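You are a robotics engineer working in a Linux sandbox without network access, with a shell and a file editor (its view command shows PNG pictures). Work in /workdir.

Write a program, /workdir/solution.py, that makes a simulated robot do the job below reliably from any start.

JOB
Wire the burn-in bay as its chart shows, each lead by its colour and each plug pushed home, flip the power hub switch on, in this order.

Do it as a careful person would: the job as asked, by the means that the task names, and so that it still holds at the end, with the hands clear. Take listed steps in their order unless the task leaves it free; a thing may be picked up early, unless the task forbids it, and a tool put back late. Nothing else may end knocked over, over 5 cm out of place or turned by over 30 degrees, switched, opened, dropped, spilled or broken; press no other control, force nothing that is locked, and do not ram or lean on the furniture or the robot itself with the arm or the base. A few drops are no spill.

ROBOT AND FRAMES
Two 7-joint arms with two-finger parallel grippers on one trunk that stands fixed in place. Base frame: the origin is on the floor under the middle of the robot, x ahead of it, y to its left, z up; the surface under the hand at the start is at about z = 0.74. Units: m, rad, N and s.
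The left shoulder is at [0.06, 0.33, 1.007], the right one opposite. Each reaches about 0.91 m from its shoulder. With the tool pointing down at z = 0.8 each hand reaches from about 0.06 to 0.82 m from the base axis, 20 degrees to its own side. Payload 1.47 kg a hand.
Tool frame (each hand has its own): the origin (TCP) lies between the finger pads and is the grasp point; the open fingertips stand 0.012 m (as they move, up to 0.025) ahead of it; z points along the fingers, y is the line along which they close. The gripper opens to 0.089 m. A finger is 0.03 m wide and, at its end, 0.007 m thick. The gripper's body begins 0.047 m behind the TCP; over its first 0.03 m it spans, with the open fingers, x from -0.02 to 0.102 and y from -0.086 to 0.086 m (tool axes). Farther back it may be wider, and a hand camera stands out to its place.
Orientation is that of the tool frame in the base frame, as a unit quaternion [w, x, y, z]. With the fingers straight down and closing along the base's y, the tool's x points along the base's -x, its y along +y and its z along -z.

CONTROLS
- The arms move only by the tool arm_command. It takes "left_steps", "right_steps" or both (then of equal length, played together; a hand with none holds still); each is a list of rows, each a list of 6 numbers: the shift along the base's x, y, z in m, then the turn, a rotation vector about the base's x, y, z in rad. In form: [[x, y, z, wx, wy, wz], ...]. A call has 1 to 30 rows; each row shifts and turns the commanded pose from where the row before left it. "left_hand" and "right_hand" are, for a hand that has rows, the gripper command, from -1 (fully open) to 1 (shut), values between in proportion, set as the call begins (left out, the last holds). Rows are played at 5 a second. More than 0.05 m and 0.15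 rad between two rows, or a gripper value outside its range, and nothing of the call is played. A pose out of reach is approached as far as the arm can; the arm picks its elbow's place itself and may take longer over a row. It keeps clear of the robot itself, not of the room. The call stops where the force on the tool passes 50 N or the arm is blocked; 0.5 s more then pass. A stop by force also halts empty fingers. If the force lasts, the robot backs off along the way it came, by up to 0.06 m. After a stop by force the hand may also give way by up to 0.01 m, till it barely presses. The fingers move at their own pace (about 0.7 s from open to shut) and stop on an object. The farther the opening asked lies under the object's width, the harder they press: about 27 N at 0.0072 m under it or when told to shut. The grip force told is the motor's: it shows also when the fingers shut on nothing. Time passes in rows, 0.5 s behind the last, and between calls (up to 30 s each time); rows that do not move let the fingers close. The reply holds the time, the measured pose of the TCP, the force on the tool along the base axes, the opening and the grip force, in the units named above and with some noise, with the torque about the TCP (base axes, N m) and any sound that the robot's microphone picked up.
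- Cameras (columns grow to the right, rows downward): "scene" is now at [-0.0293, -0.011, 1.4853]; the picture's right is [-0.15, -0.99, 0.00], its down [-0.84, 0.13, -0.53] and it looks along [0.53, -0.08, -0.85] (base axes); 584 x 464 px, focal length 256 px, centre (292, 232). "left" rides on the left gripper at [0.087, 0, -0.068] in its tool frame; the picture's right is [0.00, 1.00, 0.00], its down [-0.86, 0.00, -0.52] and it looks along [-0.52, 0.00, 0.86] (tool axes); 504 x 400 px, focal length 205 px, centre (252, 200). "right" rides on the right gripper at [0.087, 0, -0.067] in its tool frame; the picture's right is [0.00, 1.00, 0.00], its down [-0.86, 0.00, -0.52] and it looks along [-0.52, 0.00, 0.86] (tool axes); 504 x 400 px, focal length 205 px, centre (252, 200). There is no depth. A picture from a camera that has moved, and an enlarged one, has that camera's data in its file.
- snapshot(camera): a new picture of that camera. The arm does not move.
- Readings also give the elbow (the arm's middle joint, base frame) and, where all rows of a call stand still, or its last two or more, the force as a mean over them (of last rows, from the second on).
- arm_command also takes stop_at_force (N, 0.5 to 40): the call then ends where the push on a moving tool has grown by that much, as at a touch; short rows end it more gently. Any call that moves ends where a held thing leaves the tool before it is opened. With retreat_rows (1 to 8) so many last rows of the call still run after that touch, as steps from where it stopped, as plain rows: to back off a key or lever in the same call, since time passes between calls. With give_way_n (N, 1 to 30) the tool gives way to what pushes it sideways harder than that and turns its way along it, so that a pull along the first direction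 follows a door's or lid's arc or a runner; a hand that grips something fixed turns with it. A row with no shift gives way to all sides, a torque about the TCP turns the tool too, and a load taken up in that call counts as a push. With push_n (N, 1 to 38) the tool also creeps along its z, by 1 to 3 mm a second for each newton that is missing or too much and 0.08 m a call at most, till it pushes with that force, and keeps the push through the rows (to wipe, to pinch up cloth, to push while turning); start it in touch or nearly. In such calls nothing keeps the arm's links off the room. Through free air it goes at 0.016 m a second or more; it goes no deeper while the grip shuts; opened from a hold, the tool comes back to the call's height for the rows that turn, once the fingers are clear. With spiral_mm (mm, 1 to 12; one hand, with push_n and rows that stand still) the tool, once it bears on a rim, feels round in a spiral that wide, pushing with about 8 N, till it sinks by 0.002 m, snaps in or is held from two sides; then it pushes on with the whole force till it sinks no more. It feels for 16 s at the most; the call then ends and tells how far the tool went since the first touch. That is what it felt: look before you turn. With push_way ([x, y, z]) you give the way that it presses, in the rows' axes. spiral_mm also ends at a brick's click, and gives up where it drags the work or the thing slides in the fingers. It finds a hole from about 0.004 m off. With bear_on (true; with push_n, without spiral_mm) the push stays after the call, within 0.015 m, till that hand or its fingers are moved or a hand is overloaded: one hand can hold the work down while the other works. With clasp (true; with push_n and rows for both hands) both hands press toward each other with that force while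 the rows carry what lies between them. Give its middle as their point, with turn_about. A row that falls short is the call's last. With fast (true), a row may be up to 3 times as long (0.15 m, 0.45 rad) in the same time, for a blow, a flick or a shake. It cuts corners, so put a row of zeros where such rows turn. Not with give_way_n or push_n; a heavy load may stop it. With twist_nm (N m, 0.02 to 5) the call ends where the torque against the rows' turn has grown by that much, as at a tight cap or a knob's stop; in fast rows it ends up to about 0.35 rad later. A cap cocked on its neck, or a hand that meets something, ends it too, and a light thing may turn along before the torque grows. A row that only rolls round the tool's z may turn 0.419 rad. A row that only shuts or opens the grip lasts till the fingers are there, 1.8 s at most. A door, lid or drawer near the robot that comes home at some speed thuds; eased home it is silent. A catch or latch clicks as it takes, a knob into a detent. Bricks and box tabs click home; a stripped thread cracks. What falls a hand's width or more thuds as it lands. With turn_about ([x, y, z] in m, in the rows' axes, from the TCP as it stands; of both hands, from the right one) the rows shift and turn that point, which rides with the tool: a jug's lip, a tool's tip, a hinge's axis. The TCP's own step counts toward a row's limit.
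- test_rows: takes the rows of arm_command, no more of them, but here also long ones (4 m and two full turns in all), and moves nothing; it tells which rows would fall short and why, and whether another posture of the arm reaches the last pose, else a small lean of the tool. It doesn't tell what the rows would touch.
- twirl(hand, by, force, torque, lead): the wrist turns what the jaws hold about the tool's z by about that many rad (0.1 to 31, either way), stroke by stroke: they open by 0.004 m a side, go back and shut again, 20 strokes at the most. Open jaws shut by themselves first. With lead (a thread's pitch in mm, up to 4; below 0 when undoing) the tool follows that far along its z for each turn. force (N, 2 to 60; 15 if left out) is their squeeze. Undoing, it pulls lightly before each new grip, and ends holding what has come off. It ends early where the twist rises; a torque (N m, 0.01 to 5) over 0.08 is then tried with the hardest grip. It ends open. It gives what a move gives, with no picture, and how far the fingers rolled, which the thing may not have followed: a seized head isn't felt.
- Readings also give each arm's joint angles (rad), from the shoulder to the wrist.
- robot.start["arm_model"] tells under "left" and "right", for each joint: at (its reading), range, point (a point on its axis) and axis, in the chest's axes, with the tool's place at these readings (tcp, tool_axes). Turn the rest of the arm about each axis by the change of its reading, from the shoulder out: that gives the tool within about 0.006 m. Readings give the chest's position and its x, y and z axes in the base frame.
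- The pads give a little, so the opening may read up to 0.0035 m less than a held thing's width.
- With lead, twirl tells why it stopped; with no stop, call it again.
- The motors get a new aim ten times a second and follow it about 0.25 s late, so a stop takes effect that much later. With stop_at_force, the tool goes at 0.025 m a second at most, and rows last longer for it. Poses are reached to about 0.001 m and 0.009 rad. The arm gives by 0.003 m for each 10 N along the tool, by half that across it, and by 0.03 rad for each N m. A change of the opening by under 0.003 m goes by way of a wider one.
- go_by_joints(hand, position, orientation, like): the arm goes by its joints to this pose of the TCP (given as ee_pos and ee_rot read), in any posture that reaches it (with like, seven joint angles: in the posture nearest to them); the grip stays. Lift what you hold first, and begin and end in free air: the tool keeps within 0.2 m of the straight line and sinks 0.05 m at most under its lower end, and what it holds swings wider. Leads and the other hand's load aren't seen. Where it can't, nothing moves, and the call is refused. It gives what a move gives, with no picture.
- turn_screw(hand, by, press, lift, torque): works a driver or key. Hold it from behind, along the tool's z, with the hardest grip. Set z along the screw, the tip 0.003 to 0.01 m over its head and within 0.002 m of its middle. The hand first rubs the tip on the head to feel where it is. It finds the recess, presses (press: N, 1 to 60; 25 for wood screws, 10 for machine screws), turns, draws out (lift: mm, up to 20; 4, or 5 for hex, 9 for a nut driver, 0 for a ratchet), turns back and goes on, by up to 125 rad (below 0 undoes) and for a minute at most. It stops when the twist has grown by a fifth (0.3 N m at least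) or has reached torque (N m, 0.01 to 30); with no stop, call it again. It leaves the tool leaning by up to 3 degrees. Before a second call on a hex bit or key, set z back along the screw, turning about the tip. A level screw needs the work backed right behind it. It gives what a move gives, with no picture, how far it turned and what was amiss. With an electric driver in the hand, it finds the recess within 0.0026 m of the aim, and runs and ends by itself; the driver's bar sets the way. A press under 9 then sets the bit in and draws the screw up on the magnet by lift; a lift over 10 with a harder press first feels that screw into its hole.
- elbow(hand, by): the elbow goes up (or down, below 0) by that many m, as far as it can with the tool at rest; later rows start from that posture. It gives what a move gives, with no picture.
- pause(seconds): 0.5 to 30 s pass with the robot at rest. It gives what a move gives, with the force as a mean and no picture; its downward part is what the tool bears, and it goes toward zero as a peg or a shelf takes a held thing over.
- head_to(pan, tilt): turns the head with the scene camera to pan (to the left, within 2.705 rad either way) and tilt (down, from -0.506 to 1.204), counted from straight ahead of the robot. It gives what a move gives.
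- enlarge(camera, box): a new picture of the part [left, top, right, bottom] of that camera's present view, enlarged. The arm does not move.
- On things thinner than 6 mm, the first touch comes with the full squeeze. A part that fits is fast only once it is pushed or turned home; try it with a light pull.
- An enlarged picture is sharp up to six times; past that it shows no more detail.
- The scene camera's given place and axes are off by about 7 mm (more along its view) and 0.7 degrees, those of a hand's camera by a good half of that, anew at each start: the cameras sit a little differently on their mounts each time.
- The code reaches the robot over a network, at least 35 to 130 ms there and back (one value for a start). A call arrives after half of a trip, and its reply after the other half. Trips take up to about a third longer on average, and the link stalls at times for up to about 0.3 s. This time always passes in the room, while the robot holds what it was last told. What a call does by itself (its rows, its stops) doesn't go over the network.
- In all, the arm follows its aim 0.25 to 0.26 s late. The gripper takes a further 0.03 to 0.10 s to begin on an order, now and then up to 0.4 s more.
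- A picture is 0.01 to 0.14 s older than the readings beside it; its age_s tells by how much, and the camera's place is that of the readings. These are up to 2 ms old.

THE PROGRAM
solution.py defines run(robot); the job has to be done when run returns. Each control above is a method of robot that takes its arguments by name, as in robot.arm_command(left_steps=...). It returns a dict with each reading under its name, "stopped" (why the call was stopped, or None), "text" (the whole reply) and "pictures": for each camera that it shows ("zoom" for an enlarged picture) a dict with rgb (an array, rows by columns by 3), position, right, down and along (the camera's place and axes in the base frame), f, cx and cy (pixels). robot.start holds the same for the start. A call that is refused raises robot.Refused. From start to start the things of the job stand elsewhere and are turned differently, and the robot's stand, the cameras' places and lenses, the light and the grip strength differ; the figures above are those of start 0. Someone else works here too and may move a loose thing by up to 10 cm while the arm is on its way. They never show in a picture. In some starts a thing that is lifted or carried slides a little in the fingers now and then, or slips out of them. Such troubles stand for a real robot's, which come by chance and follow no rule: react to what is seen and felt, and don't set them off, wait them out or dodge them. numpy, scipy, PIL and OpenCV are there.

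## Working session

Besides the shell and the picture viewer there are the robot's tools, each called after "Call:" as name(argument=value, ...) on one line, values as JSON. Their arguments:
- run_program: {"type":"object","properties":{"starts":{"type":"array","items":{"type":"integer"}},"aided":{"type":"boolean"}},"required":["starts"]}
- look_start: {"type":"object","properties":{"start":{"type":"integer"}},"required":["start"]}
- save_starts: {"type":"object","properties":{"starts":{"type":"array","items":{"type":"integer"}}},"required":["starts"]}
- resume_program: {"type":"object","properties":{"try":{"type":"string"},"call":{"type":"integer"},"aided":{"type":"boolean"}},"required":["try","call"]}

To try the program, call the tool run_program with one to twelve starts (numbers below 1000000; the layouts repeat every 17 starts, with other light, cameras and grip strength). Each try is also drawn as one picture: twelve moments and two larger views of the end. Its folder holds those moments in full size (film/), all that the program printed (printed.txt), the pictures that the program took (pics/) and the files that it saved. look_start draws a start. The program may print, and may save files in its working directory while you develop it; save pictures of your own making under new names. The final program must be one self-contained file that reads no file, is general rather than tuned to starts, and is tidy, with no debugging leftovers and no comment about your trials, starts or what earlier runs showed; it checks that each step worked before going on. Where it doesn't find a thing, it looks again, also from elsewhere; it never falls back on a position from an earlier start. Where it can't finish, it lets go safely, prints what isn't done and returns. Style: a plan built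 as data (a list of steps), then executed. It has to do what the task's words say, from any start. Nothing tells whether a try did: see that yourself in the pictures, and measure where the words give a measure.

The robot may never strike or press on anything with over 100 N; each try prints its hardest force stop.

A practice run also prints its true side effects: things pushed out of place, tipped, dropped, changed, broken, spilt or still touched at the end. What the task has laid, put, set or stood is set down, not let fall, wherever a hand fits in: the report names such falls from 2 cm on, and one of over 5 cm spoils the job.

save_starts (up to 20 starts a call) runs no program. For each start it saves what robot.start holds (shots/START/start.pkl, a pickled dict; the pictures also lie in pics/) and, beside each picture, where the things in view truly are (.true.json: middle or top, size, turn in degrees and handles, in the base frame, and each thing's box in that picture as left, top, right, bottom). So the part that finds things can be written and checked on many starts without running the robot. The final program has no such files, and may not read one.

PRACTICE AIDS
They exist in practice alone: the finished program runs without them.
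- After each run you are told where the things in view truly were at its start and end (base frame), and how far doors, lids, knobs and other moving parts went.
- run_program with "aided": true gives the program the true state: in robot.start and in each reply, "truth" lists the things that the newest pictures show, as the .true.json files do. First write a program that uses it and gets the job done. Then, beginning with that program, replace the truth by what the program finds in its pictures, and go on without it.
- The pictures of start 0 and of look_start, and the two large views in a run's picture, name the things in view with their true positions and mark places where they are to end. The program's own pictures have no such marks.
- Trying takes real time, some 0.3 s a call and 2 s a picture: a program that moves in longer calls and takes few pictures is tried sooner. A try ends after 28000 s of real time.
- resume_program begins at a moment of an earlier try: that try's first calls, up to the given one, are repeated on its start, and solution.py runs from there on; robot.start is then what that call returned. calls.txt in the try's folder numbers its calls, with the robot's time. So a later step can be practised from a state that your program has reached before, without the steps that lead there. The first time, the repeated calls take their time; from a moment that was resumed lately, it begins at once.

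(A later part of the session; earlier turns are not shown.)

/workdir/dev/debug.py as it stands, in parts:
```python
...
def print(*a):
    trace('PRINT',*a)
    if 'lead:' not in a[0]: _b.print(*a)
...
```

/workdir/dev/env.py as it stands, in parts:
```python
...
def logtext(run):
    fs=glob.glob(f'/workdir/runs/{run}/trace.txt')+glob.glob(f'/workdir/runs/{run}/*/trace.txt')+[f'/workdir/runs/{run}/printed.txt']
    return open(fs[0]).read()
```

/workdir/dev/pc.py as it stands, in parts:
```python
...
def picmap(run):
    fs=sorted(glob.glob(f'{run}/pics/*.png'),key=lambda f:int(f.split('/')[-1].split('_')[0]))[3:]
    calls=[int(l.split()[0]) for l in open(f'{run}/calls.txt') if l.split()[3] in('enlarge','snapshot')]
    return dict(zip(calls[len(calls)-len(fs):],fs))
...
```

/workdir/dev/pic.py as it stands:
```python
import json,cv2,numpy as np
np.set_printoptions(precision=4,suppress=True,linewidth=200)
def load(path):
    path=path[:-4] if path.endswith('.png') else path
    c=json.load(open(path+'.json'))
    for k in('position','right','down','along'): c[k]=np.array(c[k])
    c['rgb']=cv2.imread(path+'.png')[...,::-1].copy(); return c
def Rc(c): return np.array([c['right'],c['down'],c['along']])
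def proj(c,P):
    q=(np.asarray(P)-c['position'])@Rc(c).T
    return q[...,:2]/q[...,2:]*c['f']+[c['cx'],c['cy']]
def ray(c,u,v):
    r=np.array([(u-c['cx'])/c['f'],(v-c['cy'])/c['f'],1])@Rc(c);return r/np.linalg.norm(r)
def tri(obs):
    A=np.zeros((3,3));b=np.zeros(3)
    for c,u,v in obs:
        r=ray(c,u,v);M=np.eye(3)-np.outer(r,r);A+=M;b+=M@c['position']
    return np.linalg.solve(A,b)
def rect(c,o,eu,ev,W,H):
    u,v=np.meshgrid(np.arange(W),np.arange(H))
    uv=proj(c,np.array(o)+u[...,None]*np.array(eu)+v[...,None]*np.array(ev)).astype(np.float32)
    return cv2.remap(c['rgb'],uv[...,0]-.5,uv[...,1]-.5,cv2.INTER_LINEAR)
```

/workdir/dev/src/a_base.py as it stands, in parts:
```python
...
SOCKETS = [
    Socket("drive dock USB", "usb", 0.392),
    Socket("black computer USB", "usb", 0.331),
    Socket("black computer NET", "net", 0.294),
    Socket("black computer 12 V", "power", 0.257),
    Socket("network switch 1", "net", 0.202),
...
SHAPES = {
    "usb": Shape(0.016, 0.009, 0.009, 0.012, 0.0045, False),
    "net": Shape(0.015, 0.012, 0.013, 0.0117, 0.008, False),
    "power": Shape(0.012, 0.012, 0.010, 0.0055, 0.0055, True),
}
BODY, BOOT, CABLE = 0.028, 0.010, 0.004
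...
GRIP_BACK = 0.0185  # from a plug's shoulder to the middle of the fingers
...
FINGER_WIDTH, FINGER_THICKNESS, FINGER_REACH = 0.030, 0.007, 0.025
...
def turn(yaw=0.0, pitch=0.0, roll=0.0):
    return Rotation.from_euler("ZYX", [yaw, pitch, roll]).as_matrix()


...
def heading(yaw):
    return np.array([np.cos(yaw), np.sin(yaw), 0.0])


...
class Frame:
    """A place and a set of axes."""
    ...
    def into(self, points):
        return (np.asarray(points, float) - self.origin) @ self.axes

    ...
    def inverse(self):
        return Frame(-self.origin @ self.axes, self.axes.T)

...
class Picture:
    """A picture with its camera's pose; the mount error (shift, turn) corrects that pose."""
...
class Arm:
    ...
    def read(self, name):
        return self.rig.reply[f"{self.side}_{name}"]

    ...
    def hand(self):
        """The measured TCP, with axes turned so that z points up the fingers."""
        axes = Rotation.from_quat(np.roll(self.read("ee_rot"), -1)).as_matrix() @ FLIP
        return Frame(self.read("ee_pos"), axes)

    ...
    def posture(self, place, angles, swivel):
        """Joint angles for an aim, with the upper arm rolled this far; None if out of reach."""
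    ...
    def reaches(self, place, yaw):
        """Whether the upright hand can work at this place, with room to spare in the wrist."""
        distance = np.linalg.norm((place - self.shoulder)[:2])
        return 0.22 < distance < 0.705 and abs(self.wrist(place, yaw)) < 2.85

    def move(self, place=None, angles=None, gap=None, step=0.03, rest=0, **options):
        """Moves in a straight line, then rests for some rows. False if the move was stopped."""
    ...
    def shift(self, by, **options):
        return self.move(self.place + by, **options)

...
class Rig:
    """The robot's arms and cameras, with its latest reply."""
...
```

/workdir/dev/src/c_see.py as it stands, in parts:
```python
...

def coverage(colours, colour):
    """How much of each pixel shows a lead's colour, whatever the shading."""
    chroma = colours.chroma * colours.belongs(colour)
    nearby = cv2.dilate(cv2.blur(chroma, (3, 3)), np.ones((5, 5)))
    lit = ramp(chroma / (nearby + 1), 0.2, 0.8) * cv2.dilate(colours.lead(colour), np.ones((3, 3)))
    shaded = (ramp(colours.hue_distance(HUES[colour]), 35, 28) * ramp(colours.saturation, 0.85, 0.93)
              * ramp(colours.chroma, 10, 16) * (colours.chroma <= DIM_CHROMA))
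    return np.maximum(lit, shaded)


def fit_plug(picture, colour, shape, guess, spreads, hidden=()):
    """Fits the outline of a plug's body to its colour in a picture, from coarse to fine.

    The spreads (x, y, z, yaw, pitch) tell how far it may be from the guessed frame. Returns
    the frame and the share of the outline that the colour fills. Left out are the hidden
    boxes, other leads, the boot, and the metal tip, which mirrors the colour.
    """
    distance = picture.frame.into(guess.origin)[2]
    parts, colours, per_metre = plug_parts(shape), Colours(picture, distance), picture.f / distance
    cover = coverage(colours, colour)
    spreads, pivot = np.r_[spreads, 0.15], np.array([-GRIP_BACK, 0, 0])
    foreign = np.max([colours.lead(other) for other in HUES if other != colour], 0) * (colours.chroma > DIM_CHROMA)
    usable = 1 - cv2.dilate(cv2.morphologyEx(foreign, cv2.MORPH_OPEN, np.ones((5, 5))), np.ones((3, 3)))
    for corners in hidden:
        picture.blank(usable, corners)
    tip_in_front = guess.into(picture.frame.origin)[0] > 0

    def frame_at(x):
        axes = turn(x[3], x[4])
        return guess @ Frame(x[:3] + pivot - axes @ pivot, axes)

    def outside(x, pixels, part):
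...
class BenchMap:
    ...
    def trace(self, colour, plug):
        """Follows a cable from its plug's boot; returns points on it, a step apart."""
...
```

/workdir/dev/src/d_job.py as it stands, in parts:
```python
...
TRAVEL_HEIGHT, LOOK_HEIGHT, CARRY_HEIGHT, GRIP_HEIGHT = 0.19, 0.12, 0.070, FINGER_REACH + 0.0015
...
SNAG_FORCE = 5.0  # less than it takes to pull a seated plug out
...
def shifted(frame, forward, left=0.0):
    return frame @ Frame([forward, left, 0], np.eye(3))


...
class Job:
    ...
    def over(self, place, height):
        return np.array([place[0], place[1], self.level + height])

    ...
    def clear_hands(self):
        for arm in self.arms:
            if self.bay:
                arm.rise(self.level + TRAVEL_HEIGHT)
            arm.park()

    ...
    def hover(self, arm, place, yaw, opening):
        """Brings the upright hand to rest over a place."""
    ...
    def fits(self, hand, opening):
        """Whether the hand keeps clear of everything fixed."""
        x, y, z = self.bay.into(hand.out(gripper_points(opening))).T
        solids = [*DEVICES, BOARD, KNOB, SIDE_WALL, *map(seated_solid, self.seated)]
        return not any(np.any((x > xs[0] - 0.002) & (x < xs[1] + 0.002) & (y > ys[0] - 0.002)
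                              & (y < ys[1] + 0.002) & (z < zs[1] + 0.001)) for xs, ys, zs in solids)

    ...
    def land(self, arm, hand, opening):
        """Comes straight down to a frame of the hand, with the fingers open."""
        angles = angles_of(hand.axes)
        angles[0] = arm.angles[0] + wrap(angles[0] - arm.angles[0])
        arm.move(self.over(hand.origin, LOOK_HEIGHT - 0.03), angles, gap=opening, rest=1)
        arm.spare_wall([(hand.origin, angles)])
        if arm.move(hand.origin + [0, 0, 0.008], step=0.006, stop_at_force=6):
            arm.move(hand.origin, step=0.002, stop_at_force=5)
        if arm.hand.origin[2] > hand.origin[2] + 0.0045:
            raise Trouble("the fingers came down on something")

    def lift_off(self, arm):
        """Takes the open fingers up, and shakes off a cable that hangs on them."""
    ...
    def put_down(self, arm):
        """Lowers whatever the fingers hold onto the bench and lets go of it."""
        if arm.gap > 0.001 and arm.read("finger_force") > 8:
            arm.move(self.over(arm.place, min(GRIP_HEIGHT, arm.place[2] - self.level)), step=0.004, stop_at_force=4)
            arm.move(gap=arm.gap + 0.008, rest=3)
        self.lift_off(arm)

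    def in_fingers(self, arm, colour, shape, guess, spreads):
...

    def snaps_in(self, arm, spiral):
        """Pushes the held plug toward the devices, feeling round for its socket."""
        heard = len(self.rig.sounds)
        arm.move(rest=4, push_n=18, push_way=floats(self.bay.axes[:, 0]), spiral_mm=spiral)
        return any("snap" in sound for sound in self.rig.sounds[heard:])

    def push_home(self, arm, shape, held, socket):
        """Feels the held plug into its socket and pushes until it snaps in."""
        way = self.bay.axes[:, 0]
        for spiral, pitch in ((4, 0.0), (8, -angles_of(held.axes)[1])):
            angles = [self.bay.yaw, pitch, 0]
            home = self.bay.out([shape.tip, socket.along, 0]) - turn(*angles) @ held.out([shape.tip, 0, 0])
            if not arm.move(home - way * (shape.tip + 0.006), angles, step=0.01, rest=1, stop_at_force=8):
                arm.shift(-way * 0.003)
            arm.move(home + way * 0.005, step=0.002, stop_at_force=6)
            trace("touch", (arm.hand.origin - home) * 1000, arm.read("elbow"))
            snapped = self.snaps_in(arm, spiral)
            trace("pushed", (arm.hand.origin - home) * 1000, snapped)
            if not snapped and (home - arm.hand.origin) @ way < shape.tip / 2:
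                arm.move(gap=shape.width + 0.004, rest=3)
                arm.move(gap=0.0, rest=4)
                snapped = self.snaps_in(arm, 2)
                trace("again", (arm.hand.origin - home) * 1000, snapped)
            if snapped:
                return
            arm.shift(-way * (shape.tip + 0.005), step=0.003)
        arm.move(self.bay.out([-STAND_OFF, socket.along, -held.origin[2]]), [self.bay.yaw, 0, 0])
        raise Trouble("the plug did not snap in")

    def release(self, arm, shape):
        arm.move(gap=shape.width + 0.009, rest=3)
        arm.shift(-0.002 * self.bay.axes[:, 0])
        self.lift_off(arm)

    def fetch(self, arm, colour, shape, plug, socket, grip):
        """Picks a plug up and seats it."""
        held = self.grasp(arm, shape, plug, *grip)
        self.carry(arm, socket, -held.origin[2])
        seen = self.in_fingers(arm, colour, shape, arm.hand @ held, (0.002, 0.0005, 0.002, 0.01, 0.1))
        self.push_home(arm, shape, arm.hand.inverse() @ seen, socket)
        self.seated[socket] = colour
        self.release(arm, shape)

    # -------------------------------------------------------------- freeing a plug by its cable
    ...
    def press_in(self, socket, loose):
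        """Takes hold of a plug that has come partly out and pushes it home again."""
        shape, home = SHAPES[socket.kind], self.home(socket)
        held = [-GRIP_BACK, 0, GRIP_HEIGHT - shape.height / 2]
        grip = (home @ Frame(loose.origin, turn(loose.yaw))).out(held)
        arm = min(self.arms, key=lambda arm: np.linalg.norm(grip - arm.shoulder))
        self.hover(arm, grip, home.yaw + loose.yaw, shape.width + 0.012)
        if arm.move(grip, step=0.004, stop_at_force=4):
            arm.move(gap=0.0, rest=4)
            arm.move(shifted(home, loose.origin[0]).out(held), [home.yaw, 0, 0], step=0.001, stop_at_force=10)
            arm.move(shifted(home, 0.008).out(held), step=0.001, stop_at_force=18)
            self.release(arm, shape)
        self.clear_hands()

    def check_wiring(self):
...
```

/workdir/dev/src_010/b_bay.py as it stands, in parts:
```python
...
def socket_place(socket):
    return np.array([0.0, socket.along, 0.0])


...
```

View /workdir/dev/g.png

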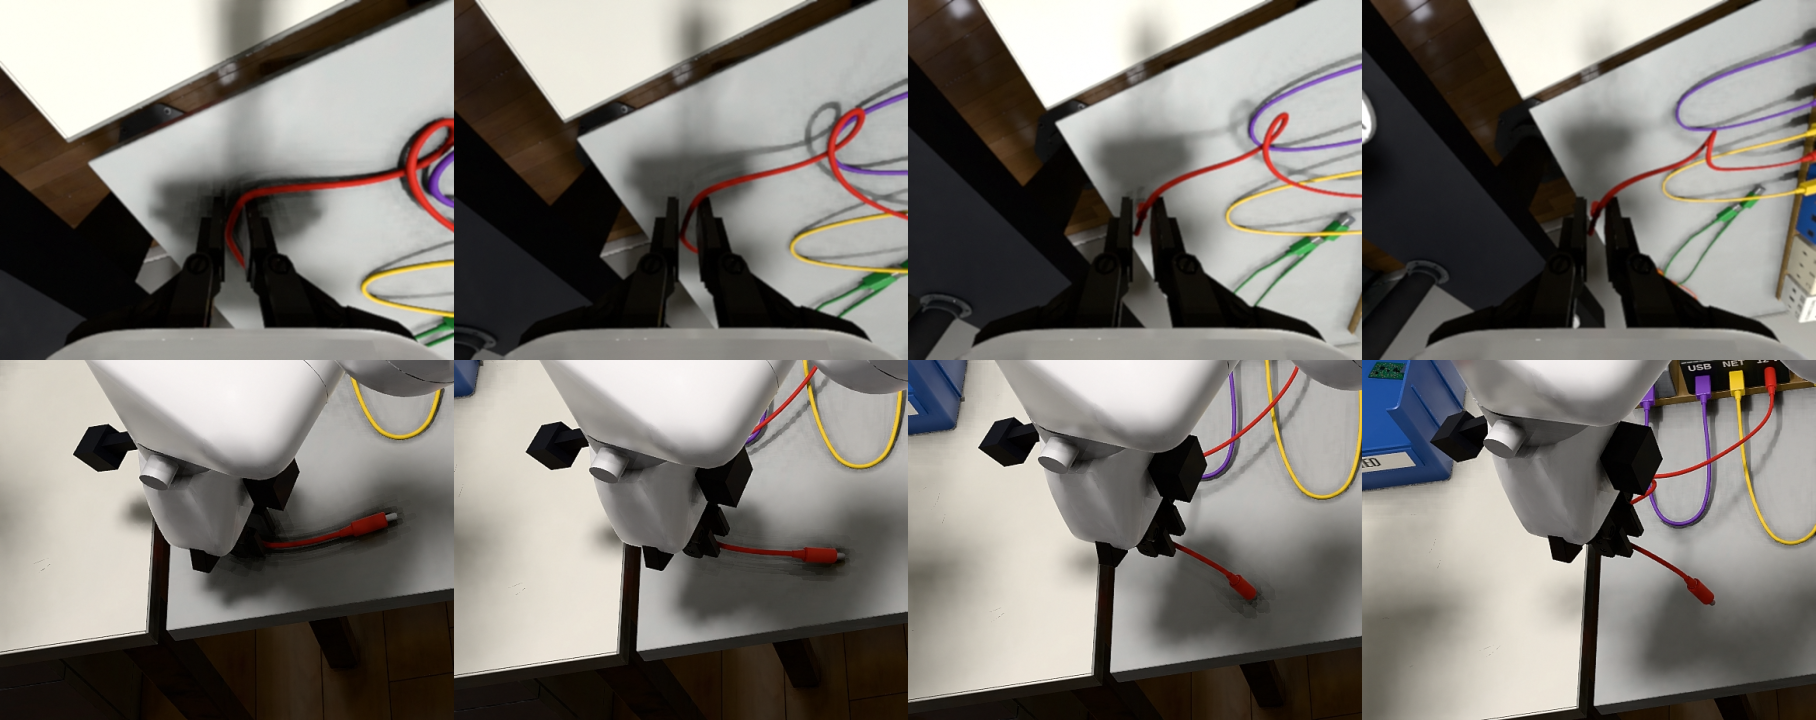

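```bash
cd /workdir && cat > /tmp/reach.py <<'EOF'
exec(open('/workdir/dev/env.py').read())
st=pickle.load(open('/workdir/shots/0/start.pkl','rb'))
class R: start=st
rig=Rig(R)
for side,arm in rig.arms.items():
  for z in (0.766,0.86,0.90,0.93):
    out=[]
    for b in (-0.8,0,0.8):
        best=0
        for d in np.arange(0.64,0.80,0.005):
            p=np.r_[arm.shoulder[:2]+d*heading(b)[:2],z]
            if any(arm.posture(p,[b,0,0],s) is not None for s in (0,0.4,-0.4)): best=d
        out.append(round(best,3))
    print(side,z,out)
EOF
python /tmp/reach.py; sed -n '240,249p' runs/017_start6/calls.txt; grep -n "" runs/017_start6/trace.txt | sed -n '/227 /,/249 /p' | cut -c1-200 | tail -12
```

```text
left 0.766 [np.float64(0.725), np.float64(0.725), np.float64(0.725)]
left 0.86 [np.float64(0.715), np.float64(0.715), np.float64(0.715)]
left 0.9 [np.float64(0.71), np.float64(0.71), np.float64(0.71)]
left 0.93 [np.float64(0.7), np.float64(0.7), np.float64(0.7)]
right 0.766 [np.float64(0.725), np.float64(0.725), np.float64(0.725)]
right 0.86 [np.float64(0.715), np.float64(0.715), np.float64(0.715)]
right 0.9 [np.float64(0.71), np.float64(0.71), np.float64(0.71)]
right 0.93 [np.float64(0.7), np.float64(0.7), np.float64(0.7)]
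240 500.4 s enlarge
241 504.6 s arm_command
242 506.5 s arm_command
243 510.1 s arm_command
244 511.7 s arm_command
245 512.6 s arm_command
246 515.5 s arm_command
247 516.6 s arm_command
248 519.5 s go_by_joints
249 519.7 s enlarge
73:[227 585s] red 2 [-0.325  0.226 -0.032] -115.0144 power hub A left 0
74:[230 589s]   true red plug [ 0.219 -0.004  0.746] -115 90 in hand [  19.14    -1.308 -113.934]
75:[230 590s] seen [ 0.219 -0.003  0.746] -115.0122 [0.023 0.029 0.   ] 0.0
76:[234 595s] grasped 0.0121 [ 18.183  -0.    -22.924]
77:[240 624s]   true red plug [ 0.454 -0.194  0.778] -1 90 in hand [ 19.446  -0.374 -22.96 ]
78:[240 625s] hold [-0.067  0.383  0.026] [-0.167  0.281 -0.   ] 0.9928
79:[242 635s] touch [-9.733 -1.602 -0.448] [0.2296, 0.111, 1.1165]
80:[243 639s] pushed [ 0.167 -0.602  1.052] True
81:[247 643s] TEXT left hand out of reach, approached as far as the arm can: row 2 (row 2: the arm is stretched; short by 0.024 m and 0.0 rad)
82:[249 647s] orange 2 [-0.241  0.111 -0.032] 89.9856 white computer 12 V right 0
```

```bash
cd /workdir && cp -r dev/src dev/src_017 && python - <<'EOF'
import re
def sub(path, old, new):
    s=open(path).read(); assert s.count(old)==1,(path,old,s.count(old)); open(path,'w').write(s.replace(old,new))
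A,C,D='dev/src/a_base.py','dev/src/c_see.py','dev/src/d_job.py'
sub(A,"0.22 < distance < 0.705","0.22 < distance < 0.69")
sub(C,'''def coverage(colours, colour):
    """How much of each pixel shows a lead's colour, whatever the shading."""''','''def coverage(colours, colour, deep_shade):
    """How much of each pixel shows a lead's colour, whatever the shading."""''')
sub(C,"    return np.maximum(lit, shaded)","    return np.maximum(lit, shaded * deep_shade)")
sub(C,"def fit_plug(picture, colour, shape, guess, spreads, hidden=()):","def fit_plug(picture, colour, shape, guess, spreads, fingers=()):")
sub(C,"""Left out are the hidden
    boxes, other leads,""","""Left out are the fingers'
    boxes, other leads,""")
sub(C,"cover = coverage(colours, colour)","cover = coverage(colours, colour, deep_shade=bool(fingers))")
sub(C,"for corners in hidden:","for corners in fingers:")
sub(D,'''        if arm.hand.origin[2] > hand.origin[2] + 0.0045:
''','''        if arm.hand.origin[2] > max(hand.origin[2], self.level + FINGER_REACH + CABLE) + 0.0015:
''')
sub(D,'''        """Lowers whatever the fingers hold onto the bench and lets go of it."""
        if arm.gap > 0.001 and arm.read("finger_force") > 8:
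            arm.move(self.over(arm.place, min(GRIP_HEIGHT, arm.place[2] - self.level)), step=0.004, stop_at_force=4)
            arm.move(gap=arm.gap + 0.008, rest=3)
        self.lift_off(arm)
''','''        """Lowers whatever the fingers hold onto the bench, and opens them too wide for a bent cable to stick."""
        if not arm.parked and arm.read("finger_force") > 8:
            if arm.gap > 0.001 and arm.place[2] > self.level + GRIP_HEIGHT:
                arm.move(self.over(arm.place, GRIP_HEIGHT), step=0.004, stop_at_force=4)
            arm.move(gap=arm.gap + 0.008, rest=3)
            arm.shift([0, 0, 0.012], step=0.006, stop_at_force=SNAG_FORCE)
            arm.move(gap=next((gap for gap in (0.05, 0.035, 0.025) if self.fits(arm.hand, gap)), None), rest=4)
        self.lift_off(arm)
''')
sub(D,'''    def snaps_in(self, arm, spiral):''','''    def snaps_in(self, arm, spiral):''')
sub(D,'''    def push_home(self, arm, shape, held, socket):
        """Feels the held plug into its socket and pushes until it snaps in."""''','''    def insert(self, arm, shape, held, socket):
        """Feels the held plug into its socket and pushes until it snaps in."""''')
sub(D,'''    def release(self, arm, shape):
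        arm.move(gap=shape.width + 0.009, rest=3)
        arm.shift(-0.002 * self.bay.axes[:, 0])
        self.lift_off(arm)
''','''    def push_home(self, arm, socket):
        """Takes a square hold on the rear of a plug in its socket, pushes it to the stop and lets go."""
        shape, home = SHAPES[socket.kind], self.home(socket)
        x, y, _ = home.into(arm.place)
        grip = home.out([min(x, -GRIP_BACK) - 0.003, y, GRIP_HEIGHT - shape.height / 2])
        arm.move(gap=shape.width + 0.009, rest=3)
        arm.move(grip, [home.yaw, 0, 0], step=0.002, stop_at_force=SNAG_FORCE)
        arm.move(gap=0.0, rest=4)
        before = arm.hand.origin
        arm.shift(0.02 * home.axes[:, 0], step=0.001, stop_at_force=16)
        trace("home", home.into(before) * 1000, (arm.hand.origin - before) * 1000, arm.gap, arm.read("wrist_force"))
        arm.move(gap=shape.width + 0.009, rest=3)
        arm.shift(-0.002 * home.axes[:, 0])
        self.lift_off(arm)
''')
sub(D,'''        self.push_home(arm, shape, arm.hand.inverse() @ seen, socket)
        self.seated[socket] = colour
        self.release(arm, shape)
''','''        self.insert(arm, shape, arm.hand.inverse() @ seen, socket)
        self.seated[socket] = colour
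        self.push_home(arm, socket)
''')
sub(D,'''        """Takes hold of a plug that has come partly out and pushes it home again."""
        shape, home = SHAPES[socket.kind], self.home(socket)
        held = [-GRIP_BACK, 0, GRIP_HEIGHT - shape.height / 2]
        grip = (home @ Frame(loose.origin, turn(loose.yaw))).out(held)
        arm = min(self.arms, key=lambda arm: np.linalg.norm(grip - arm.shoulder))
        self.hover(arm, grip, home.yaw + loose.yaw, shape.width + 0.012)
        if arm.move(grip, step=0.004, stop_at_force=4):
            arm.move(gap=0.0, rest=4)
            arm.move(shifted(home, loose.origin[0]).out(held), [home.yaw, 0, 0], step=0.001, stop_at_force=10)
            arm.move(shifted(home, 0.008).out(held), step=0.001, stop_at_force=18)
            self.release(arm, shape)
        self.clear_hands()
''','''        """Comes down round a plug that is partly out or askew, and pushes it home again."""
        shape, home = SHAPES[socket.kind], self.home(socket)
        grip = home.out([min(loose.origin[0], 0.0) - GRIP_BACK, 0, GRIP_HEIGHT - shape.height / 2])
        arm = min(self.arms, key=lambda arm: np.linalg.norm(grip - arm.shoulder))
        self.hover(arm, grip, home.yaw, shape.width + 0.022)
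        if arm.move(grip, step=0.004, stop_at_force=4):
            self.push_home(arm, socket)
        self.clear_hands()
''')
EOF
grep -n "release\|hidden" dev/src/*.py; sh dev/build.sh; cat > dev/t_check.py <<'EOF'
# t_check.py RUN... : the head camera's plug check, redone offline on a run's pictures
exec(open('/workdir/dev/env.py').read())
import re
from pc import picmap
COLOF={"drive dock USB":"purple","black computer USB":"purple","black computer NET":"yellow","network switch 1":"yellow","network switch 3":"green","white computer NET":"green","black computer 12 V":"red","power hub A":"red","power hub C":"orange","white computer 12 V":"orange"}
S={s.name:s for s in SOCKETS};res={}
for run in sys.argv[1:]:
    t=logtext(run);v=lambda s:np.array([float(x) for x in s.split()])/1000
    b=v(re.search(r'bay \[(.*)\]',t)[1]);bay=Frame(b[:3],turn(b[3]));err=v(re.search(r'calib scene \[(.*)\]',t)[1]);pm=picmap('/workdir/runs/'+run)
    for call,name in re.findall(r'\[(\d+) \d+s\] check (.*) \[',t):
        pic=Picture(load(pm[int(call)]),'scene',err);home=bay@Frame(socket_place(S[name]),np.eye(3))
        seen,f=fit_plug(pic,COLOF[name],SHAPES[S[name].kind],home,(0.004,0.002,0.0002,0.15,0.02))
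        res.setdefault(name,[]).append(home.into(seen.origin)[0]*1000)
for k,x in res.items(): print(k.ljust(22),np.round(x,1))
EOF
cat dev/pic.py | head -20; python dev/t_check.py $(cd runs; ls -d 017_*)
```

```text
import json,cv2,numpy as np
np.set_printoptions(precision=4,suppress=True,linewidth=200)
def load(path):
    path=path[:-4] if path.endswith('.png') else path
    c=json.load(open(path+'.json'))
    for k in('position','right','down','along'): c[k]=np.array(c[k])
    c['rgb']=cv2.imread(path+'.png')[...,::-1].copy(); return c
def Rc(c): return np.array([c['right'],c['down'],c['along']])
def proj(c,P):
    q=(np.asarray(P)-c['position'])@Rc(c).T
    return q[...,:2]/q[...,2:]*c['f']+[c['cx'],c['cy']]
def ray(c,u,v):
    r=np.array([(u-c['cx'])/c['f'],(v-c['cy'])/c['f'],1])@Rc(c);return r/np.linalg.norm(r)
def tri(obs):
    A=np.zeros((3,3));b=np.zeros(3)
    for c,u,v in obs:
        r=ray(c,u,v);M=np.eye(3)-np.outer(r,r);A+=M;b+=M@c['position']
    return np.linalg.solve(A,b)
def rect(c,o,eu,ev,W,H):
    u,v=np.meshgrid(np.arange(W),np.arange(H))
drive dock USB         [0.5 0.9 0.7 0.4 0.9 0.9 0.9 0.6 0.7 0.5 1.3 1.3 1. ]
black computer USB     [0.8 1.1 0.9 0.8 1.3 1.1 0.9 0.8 0.9 0.8 1.  1.  0.8]
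black computer NET     [0.4 0.4 0.4 0.4 0.6 0.5 0.5 0.6 0.4 0.6 0.3 0.2 0.2]
network switch 1       [ 0.2  0.3  0.3  0.4  0.4 -0.4  0.5  0.5  0.4  0.4  0.1  0.1 -0. ]
white computer NET     [0.4 0.6 0.4 0.5 0.8 0.4 0.4 0.3 0.6 0.2 0.4 0.3 0.5]
network switch 3       [0.3 0.1 0.2 0.2 0.2 0.2 0.6 0.3 0.2 0.3 0.2 0.3 0.5]
black computer 12 V    [-0.1 -0.  -0.  -0.2  0.4 -0.   0.2 -0.   0.  -0.  -0.1 -0.1 -0.2]
power hub A            [-0.3 -0.2 -0.1 -0.2 -0.3 -0.2  0.  -0.2 -0.6 -0.3 -0.2 -0.3 -0.2]
white computer 12 V    [-0.2 -0.2 -0.3 -0.1 -0.3 -0.6 -0.2 -0.4 -0.1 -0.2 -0.2 -0.2 -0.2]
power hub C            [ 0.1  0.  -1.   0.1  0.1  0.2  0.2 -0.2  0.1  0.1 -1.7 -1.3 -0.1]
```

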